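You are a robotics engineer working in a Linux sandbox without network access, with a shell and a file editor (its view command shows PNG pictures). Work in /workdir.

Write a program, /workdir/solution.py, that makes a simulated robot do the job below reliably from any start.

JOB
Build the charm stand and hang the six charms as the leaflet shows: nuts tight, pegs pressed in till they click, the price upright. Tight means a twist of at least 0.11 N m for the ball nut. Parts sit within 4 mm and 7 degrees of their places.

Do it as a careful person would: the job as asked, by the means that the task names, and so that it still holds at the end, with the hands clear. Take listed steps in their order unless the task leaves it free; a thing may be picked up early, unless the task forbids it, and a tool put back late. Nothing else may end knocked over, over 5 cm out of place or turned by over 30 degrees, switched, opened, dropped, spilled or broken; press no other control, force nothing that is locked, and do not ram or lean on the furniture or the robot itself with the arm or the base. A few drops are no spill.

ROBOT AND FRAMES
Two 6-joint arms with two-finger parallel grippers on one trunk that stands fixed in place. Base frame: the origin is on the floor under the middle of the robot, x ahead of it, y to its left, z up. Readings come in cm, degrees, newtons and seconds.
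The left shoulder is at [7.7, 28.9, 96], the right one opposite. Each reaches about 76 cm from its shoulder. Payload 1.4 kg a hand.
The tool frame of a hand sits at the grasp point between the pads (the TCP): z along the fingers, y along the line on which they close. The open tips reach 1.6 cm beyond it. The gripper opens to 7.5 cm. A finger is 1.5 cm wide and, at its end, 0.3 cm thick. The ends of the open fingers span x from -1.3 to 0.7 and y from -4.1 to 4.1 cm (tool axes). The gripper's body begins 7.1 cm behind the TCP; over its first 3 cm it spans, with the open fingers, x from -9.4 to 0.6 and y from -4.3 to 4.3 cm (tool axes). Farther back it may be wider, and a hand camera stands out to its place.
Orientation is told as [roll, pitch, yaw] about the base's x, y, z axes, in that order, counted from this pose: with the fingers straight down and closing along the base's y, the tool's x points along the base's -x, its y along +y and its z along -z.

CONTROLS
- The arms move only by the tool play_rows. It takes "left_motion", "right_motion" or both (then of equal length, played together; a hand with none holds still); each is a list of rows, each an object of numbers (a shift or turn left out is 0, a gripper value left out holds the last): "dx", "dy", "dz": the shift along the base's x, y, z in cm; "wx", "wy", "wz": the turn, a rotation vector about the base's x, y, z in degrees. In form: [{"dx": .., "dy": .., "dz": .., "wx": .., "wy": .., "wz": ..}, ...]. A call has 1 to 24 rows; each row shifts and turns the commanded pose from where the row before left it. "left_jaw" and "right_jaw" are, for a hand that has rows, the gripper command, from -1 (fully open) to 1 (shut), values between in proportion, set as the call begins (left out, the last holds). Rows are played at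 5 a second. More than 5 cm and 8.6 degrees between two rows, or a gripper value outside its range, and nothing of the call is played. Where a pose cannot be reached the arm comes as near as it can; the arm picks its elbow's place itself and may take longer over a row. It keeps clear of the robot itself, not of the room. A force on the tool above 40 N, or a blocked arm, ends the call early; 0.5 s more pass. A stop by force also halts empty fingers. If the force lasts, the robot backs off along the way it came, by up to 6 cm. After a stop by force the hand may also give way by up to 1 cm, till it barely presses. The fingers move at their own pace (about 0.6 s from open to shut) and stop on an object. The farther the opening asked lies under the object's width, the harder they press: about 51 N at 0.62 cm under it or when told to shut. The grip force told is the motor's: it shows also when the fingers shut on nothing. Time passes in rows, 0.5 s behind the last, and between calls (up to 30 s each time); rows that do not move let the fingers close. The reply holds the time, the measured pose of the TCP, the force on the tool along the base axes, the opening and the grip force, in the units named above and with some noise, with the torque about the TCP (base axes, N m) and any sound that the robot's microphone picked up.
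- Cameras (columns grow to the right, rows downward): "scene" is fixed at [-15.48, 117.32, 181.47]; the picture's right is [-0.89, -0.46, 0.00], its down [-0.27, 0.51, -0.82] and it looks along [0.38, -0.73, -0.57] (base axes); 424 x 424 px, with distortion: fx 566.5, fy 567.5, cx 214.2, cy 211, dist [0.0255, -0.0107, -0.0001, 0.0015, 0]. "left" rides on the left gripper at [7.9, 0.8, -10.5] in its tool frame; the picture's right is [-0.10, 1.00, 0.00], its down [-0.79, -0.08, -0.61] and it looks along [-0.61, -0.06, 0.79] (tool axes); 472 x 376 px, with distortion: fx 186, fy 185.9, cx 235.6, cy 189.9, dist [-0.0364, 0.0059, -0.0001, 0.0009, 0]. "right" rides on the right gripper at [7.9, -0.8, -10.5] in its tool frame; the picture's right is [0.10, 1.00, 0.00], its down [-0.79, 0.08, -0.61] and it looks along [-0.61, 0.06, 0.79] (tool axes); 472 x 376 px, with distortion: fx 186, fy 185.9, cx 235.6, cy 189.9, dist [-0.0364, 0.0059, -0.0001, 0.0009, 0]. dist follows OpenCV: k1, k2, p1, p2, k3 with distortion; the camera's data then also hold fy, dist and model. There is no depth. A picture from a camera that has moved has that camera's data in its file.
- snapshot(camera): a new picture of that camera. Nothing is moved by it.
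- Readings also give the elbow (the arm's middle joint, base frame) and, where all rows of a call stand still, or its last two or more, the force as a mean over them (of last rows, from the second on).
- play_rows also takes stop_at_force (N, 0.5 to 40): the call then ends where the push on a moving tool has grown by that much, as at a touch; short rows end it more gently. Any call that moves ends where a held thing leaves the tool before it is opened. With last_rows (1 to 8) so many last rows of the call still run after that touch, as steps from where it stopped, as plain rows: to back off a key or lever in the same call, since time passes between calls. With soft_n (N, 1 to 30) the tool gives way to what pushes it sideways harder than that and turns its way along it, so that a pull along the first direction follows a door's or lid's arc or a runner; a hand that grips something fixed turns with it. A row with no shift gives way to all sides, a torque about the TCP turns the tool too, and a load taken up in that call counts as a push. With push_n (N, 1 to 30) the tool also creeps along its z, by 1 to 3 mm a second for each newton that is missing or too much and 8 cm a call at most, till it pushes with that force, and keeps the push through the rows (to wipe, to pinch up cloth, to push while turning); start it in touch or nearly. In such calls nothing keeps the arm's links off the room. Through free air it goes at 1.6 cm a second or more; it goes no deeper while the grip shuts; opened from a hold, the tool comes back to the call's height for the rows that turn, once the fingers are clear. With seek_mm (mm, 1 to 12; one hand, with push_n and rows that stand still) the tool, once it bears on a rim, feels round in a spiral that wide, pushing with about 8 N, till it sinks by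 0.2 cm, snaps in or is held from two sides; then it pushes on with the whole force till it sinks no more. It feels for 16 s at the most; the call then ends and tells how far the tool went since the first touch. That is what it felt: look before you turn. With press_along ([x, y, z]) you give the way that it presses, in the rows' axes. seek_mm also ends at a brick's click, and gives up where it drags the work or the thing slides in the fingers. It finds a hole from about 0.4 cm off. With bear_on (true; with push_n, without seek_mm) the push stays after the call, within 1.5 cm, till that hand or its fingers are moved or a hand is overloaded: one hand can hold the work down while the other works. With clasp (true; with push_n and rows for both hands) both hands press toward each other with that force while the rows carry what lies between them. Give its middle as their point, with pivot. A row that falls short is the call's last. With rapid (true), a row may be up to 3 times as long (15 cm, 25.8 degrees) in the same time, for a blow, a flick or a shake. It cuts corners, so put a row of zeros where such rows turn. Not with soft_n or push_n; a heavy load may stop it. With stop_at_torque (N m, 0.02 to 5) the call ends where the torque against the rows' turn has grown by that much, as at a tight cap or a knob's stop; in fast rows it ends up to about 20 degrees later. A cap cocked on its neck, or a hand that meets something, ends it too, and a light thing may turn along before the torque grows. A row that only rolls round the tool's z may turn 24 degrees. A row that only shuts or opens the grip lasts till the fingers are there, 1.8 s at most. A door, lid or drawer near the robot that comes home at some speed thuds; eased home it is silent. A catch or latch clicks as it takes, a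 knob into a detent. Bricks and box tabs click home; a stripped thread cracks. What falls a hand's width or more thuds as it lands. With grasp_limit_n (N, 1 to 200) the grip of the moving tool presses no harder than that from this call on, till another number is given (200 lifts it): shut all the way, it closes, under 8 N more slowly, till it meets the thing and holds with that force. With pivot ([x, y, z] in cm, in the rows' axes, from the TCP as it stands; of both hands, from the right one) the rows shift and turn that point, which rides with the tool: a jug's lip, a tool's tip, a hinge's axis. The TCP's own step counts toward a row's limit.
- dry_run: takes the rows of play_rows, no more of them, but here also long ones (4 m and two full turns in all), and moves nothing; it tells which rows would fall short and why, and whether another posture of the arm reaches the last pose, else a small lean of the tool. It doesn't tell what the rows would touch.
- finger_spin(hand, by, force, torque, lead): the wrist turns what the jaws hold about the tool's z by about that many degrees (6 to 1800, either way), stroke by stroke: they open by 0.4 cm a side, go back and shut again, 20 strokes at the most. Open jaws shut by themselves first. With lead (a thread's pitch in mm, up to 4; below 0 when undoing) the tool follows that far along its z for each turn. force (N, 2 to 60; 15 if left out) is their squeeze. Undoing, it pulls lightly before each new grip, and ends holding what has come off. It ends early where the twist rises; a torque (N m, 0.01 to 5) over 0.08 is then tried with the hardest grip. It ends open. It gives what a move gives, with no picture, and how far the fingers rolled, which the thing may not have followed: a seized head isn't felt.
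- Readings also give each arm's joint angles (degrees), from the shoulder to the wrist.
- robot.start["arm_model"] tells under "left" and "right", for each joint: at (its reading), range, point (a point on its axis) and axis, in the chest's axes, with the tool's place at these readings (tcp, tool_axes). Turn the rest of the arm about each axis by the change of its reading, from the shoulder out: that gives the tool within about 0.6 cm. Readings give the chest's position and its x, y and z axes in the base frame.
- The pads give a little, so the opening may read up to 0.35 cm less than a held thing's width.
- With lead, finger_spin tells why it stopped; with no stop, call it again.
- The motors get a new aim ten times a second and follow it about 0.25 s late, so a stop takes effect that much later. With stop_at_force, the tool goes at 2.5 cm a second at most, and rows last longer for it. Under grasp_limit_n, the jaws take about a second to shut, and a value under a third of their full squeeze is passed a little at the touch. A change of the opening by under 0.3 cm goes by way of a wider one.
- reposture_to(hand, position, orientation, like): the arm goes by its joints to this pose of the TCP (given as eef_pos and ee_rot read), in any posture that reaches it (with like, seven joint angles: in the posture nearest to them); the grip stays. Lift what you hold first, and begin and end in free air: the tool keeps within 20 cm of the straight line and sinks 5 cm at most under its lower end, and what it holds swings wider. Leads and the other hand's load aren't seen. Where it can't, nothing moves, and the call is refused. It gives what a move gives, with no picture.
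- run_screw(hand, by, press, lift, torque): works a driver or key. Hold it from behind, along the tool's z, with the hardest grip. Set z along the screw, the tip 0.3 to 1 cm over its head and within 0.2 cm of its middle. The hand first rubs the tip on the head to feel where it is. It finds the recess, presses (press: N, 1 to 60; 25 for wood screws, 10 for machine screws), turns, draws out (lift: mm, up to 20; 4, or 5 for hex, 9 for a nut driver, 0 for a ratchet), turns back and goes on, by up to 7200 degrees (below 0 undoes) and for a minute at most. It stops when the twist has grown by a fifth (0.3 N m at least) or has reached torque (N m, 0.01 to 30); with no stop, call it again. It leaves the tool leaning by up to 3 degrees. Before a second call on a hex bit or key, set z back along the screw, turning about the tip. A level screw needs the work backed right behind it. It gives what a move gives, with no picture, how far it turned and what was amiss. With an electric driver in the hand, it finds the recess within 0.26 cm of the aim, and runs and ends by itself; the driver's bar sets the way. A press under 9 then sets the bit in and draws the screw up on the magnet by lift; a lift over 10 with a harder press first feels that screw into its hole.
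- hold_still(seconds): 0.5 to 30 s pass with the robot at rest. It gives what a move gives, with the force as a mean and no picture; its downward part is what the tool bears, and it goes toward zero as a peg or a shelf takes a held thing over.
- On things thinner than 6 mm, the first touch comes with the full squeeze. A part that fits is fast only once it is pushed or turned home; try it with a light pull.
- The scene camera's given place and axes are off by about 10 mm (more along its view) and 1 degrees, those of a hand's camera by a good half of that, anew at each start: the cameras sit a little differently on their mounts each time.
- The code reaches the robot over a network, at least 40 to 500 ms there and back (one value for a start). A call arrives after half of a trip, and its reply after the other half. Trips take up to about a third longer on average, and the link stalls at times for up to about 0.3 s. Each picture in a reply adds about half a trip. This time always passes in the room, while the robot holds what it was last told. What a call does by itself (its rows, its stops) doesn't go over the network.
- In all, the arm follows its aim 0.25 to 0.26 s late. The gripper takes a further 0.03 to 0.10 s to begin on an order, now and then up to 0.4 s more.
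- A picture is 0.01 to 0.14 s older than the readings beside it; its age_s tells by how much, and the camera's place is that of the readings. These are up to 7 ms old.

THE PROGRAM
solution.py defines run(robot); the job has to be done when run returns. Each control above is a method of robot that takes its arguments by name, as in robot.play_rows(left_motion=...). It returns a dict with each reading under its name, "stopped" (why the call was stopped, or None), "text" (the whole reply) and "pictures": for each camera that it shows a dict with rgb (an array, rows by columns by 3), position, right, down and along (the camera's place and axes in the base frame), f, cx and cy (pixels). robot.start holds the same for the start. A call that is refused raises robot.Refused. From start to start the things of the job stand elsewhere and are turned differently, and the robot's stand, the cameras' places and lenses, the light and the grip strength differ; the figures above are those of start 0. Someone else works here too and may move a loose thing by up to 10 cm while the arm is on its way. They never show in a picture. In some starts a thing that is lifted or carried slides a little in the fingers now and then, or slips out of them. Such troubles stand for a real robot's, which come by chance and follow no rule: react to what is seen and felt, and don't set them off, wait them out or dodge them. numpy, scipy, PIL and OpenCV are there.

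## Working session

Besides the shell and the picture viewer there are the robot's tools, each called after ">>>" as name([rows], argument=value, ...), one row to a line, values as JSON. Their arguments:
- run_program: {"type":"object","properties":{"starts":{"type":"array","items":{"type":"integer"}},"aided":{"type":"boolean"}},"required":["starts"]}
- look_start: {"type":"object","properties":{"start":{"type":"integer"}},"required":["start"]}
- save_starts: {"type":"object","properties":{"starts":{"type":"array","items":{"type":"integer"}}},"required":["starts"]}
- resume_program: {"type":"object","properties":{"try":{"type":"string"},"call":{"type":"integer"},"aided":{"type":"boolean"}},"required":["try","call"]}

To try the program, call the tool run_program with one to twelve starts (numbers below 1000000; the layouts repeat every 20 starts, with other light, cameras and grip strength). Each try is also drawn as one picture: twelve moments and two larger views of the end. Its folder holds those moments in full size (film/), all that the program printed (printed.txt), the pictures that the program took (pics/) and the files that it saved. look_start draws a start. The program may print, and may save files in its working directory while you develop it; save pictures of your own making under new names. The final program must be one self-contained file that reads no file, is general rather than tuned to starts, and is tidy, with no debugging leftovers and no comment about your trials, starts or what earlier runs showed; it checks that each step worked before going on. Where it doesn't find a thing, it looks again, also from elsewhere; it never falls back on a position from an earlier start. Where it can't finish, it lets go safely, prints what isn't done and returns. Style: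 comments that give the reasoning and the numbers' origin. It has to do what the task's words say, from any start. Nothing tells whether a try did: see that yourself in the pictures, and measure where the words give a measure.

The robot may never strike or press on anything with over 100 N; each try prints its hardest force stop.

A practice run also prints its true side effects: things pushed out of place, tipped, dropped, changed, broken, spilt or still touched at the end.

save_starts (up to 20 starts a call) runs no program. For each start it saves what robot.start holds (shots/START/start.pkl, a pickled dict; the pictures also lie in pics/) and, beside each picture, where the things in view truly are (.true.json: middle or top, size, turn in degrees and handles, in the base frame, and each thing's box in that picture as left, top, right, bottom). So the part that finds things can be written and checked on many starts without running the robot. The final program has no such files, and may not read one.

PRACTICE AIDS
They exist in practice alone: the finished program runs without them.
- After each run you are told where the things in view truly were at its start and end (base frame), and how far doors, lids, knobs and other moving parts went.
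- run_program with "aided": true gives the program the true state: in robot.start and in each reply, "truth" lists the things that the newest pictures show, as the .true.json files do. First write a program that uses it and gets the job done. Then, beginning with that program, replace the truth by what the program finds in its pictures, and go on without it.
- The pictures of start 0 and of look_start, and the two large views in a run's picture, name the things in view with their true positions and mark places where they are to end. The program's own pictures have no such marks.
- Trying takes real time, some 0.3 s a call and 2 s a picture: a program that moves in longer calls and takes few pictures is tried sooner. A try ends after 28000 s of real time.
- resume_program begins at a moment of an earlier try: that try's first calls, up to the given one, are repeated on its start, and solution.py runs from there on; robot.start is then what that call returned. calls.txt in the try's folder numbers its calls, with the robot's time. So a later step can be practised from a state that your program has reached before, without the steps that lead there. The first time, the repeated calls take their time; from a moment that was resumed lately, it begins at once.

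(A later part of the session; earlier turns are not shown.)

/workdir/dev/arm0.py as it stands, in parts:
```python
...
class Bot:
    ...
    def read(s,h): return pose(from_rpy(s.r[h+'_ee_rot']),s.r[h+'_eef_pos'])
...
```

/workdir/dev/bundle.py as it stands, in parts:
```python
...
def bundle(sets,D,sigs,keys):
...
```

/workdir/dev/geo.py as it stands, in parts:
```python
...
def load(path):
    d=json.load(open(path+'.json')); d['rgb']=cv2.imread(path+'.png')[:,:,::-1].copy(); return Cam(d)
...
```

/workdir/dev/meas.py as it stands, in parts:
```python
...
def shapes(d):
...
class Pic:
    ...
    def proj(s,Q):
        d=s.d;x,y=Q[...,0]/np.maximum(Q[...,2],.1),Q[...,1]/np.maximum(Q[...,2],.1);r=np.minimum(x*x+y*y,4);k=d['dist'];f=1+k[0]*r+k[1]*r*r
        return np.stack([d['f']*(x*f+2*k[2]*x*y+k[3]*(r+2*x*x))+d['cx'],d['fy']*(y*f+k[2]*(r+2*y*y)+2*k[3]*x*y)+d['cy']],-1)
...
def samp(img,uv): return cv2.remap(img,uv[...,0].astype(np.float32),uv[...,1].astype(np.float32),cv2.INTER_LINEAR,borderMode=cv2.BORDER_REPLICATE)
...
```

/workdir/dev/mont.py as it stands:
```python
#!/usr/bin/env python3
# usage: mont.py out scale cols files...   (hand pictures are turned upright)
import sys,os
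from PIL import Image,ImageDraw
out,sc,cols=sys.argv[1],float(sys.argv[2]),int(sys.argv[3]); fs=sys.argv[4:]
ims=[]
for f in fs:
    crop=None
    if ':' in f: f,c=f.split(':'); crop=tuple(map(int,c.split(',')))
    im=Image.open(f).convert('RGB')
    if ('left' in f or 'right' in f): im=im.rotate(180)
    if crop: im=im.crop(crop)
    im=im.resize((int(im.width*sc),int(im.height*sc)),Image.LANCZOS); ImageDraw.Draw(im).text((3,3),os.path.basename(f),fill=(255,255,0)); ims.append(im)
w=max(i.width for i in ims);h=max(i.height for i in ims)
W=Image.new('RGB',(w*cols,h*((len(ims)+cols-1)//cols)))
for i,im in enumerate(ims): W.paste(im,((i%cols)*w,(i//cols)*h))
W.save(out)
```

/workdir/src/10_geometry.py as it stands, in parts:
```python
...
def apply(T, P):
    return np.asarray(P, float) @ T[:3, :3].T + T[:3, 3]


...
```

View /workdir/v/a.png

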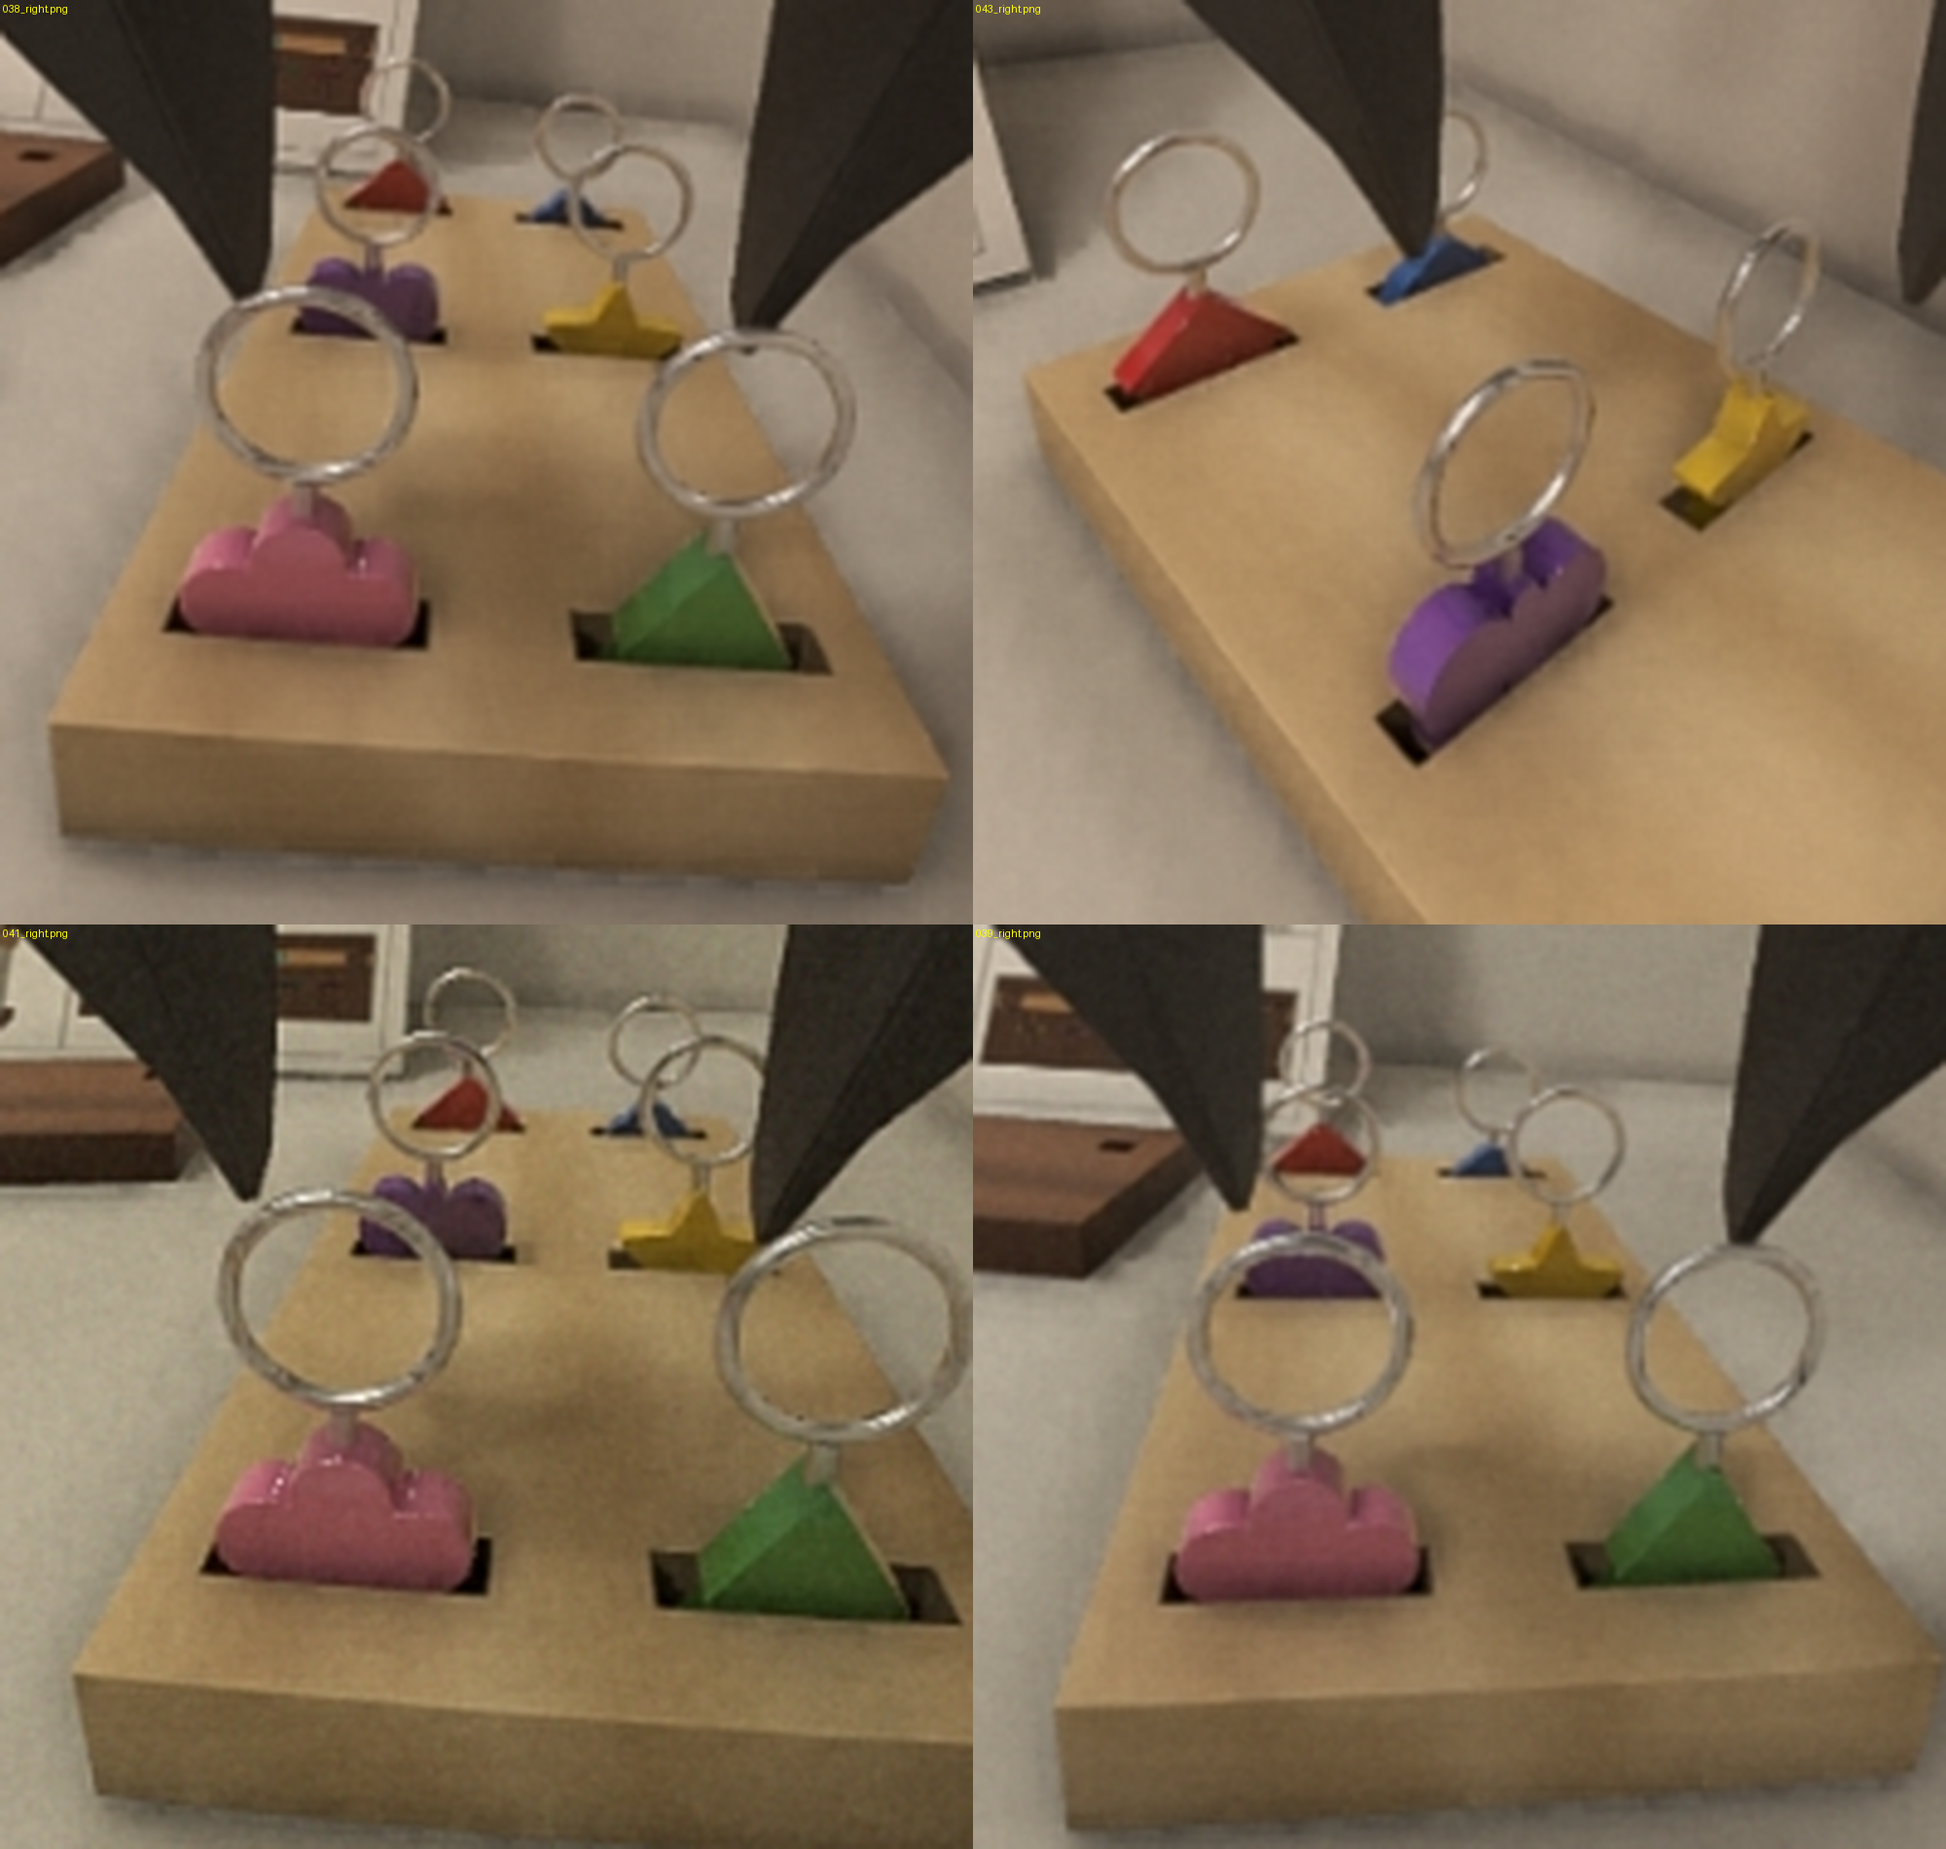

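```bash
cd /workdir; cat > /tmp/c.py <<'EOF'
__name__='x'; exec(open('/workdir/dev/bundle.py').read()); import __main__; __main__.Pic=Pic
sets,D=pickle.load(open('/workdir/dev/bundle.pkl','rb')); S=shapes(D)
W={0:(.1,.17),4:(.04,.07),9:(.06,.15),12:(.08,.09),2:(.09,.14),15:(.07,.11),11:(.05,.1),5:(.05,.06),14:(.09,.12)}
ch=dict(flower=(-9,2.8),tree=(-9,-2.8),butterfly=(0,2.8),star=(0,-2.8),house=(9,2.8),cloud=(9,-2.8))
acc={}
for pics,P,_ in sets:
    for pic in pics:
        if pic.hand!='right': continue
        Lg=np.log(pic.img+.02); F=np.dstack([Lg[...,0]-Lg[...,1],Lg[...,1]-Lg[...,2],np.log(pic.img.max(2)+.02)])
        for n,(x,y) in ch.items():
            Q=apply(inv(pic.T)@P['charms'],[[x-.4,y+d,2.3+e] for d in(-.3,0,.3) for e in (0,.2)]); uv=pic.proj(Q)
            if Q[0,2]<33 and Q[0,2]>5 and (uv>0).all() and (uv<[471,375]).all() and not pic.mask[int(uv[0,1]),int(uv[0,0])]:
                acc.setdefault(n,[]).append(samp(F,uv[None])[0]-[*W[pic.st],-.35])
for n in acc:
    v=np.vstack(acc[n]); print(n,len(v),*[np.percentile(v[:,i],[10,25,50,75,90]) for i in range(3)])
pics,P,_=sets[-1]; ims=[]
for n,i in (('flower',7),('tree',7),('butterfly',7),('star',7),('butterfly',8),('house',8)):
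    pic=pics[i]; x,y=ch[n]; s=70; a,z=np.meshgrid(np.arange(3,-3,-1/s),np.arange(8,1,-1/s))
    uv=pic.proj(apply(inv(pic.T)@P['charms'],np.stack([0*a+x-np.where(z<4,.4,0),a+y,z],-1)))
    im=cv2.remap(pic.d['rgb'][:,:,::-1].copy(),*[uv[...,k].astype(np.float32) for k in(0,1)],cv2.INTER_CUBIC)
    for k in range(8): cv2.line(im,(k*s,0),(k*s,900),(0,200,0),1); cv2.line(im,(0,k*s),(900,k*s),(0,200,0),1)
    ims.append(im)
cv2.imwrite('v/a.png',np.vstack([np.hstack(ims[:3]),np.hstack(ims[3:])]))
EOF
python3 /tmp/c.py; python3 dev/mont.py v/b.png 6 2 runs/005_start14/pics/017_right.png:180,225,380,355 runs/005_start14/pics/026_right.png:150,255,350,376
```

```text
flower 114 [0.35 0.41 0.46 0.51 0.52] [-0.15 -0.12 -0.07 -0.02  0.06] [-0.63 -0.58 -0.5  -0.37 -0.24]
tree 84 [-0.36 -0.31 -0.25 -0.06  0.01] [0.41 0.49 0.56 0.61 0.64] [-1.16 -1.12 -0.97 -0.77 -0.36]
star 102 [0.19 0.2  0.21 0.22 0.23] [0.6  0.77 0.94 1.01 1.09] [-0.73 -0.63 -0.48 -0.38 -0.28]
butterfly 150 [0.21 0.27 0.31 0.34 0.35] [-0.46 -0.41 -0.34 -0.19 -0.01] [-1.09 -1.   -0.87 -0.74 -0.42]
cloud 108 [-0.25 -0.2  -0.15 -0.09  0.02] [-0.39 -0.36 -0.3  -0.24 -0.06] [-1.2  -1.1  -1.01 -0.89 -0.77]
house 168 [0.52 0.69 0.77 0.82 0.85] [0.16 0.19 0.21 0.25 0.29] [-0.78 -0.69 -0.61 -0.5  -0.4 ]
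```

View /workdir/v/a.png

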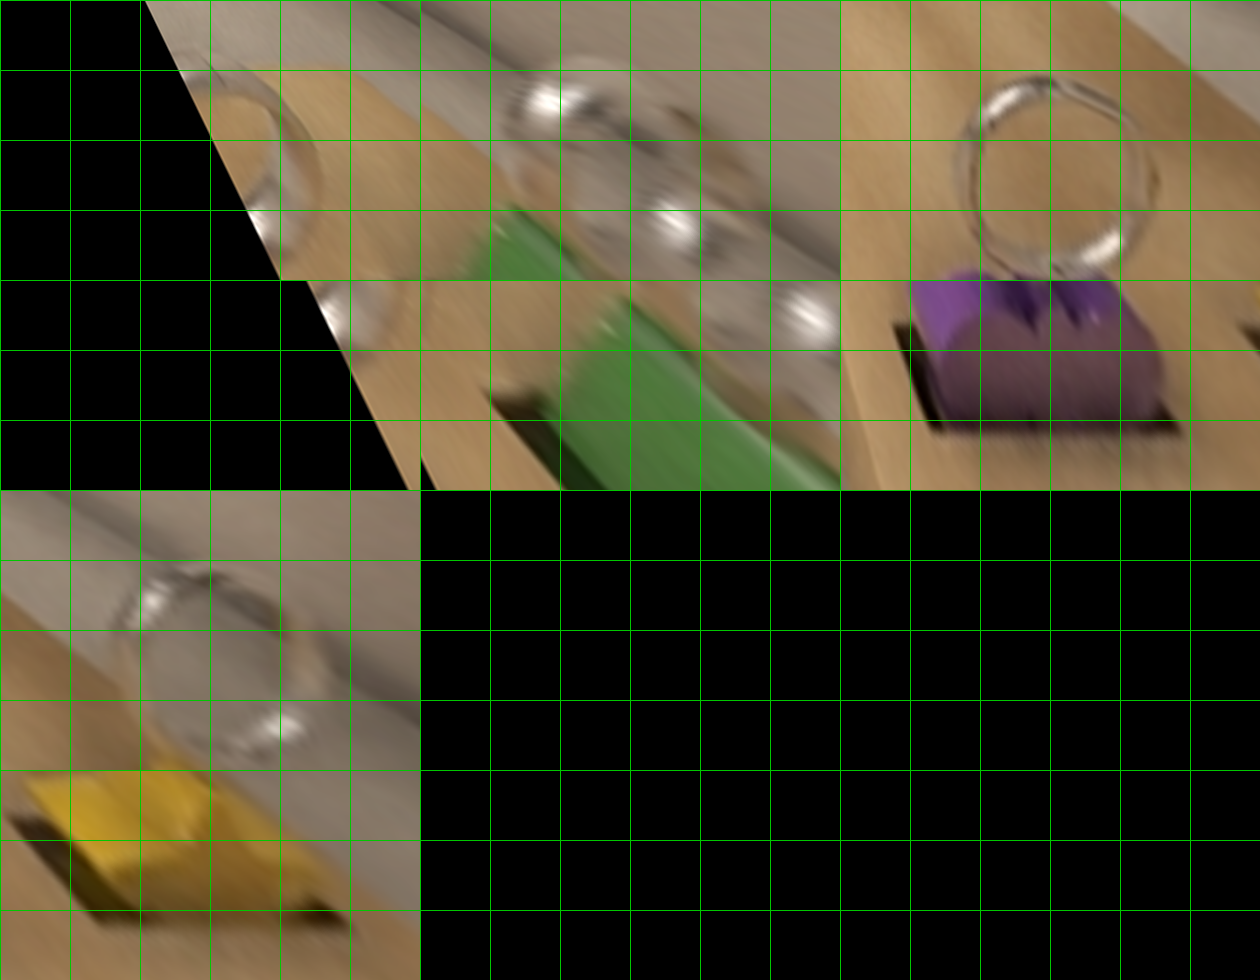

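```bash
cd /workdir; sed -i "s/for n,i in .*/for n,i in [(n,6) for n in ch]:/; /^    print(n,len/d" /tmp/c.py; python3 /tmp/c.py >/dev/null; python3 - <<'EOF'
import cv2,numpy as np
a=cv2.imread('/workdir/v/a.png'); b=cv2.imread('/workdir/v/b.png')[:, :1200]; b=cv2.resize(b,(1260,int(b.shape[0]*1260/1200)))
cv2.imwrite('/workdir/v/a.png',np.vstack([a,b]))
EOF
```

```text
(no output)
```

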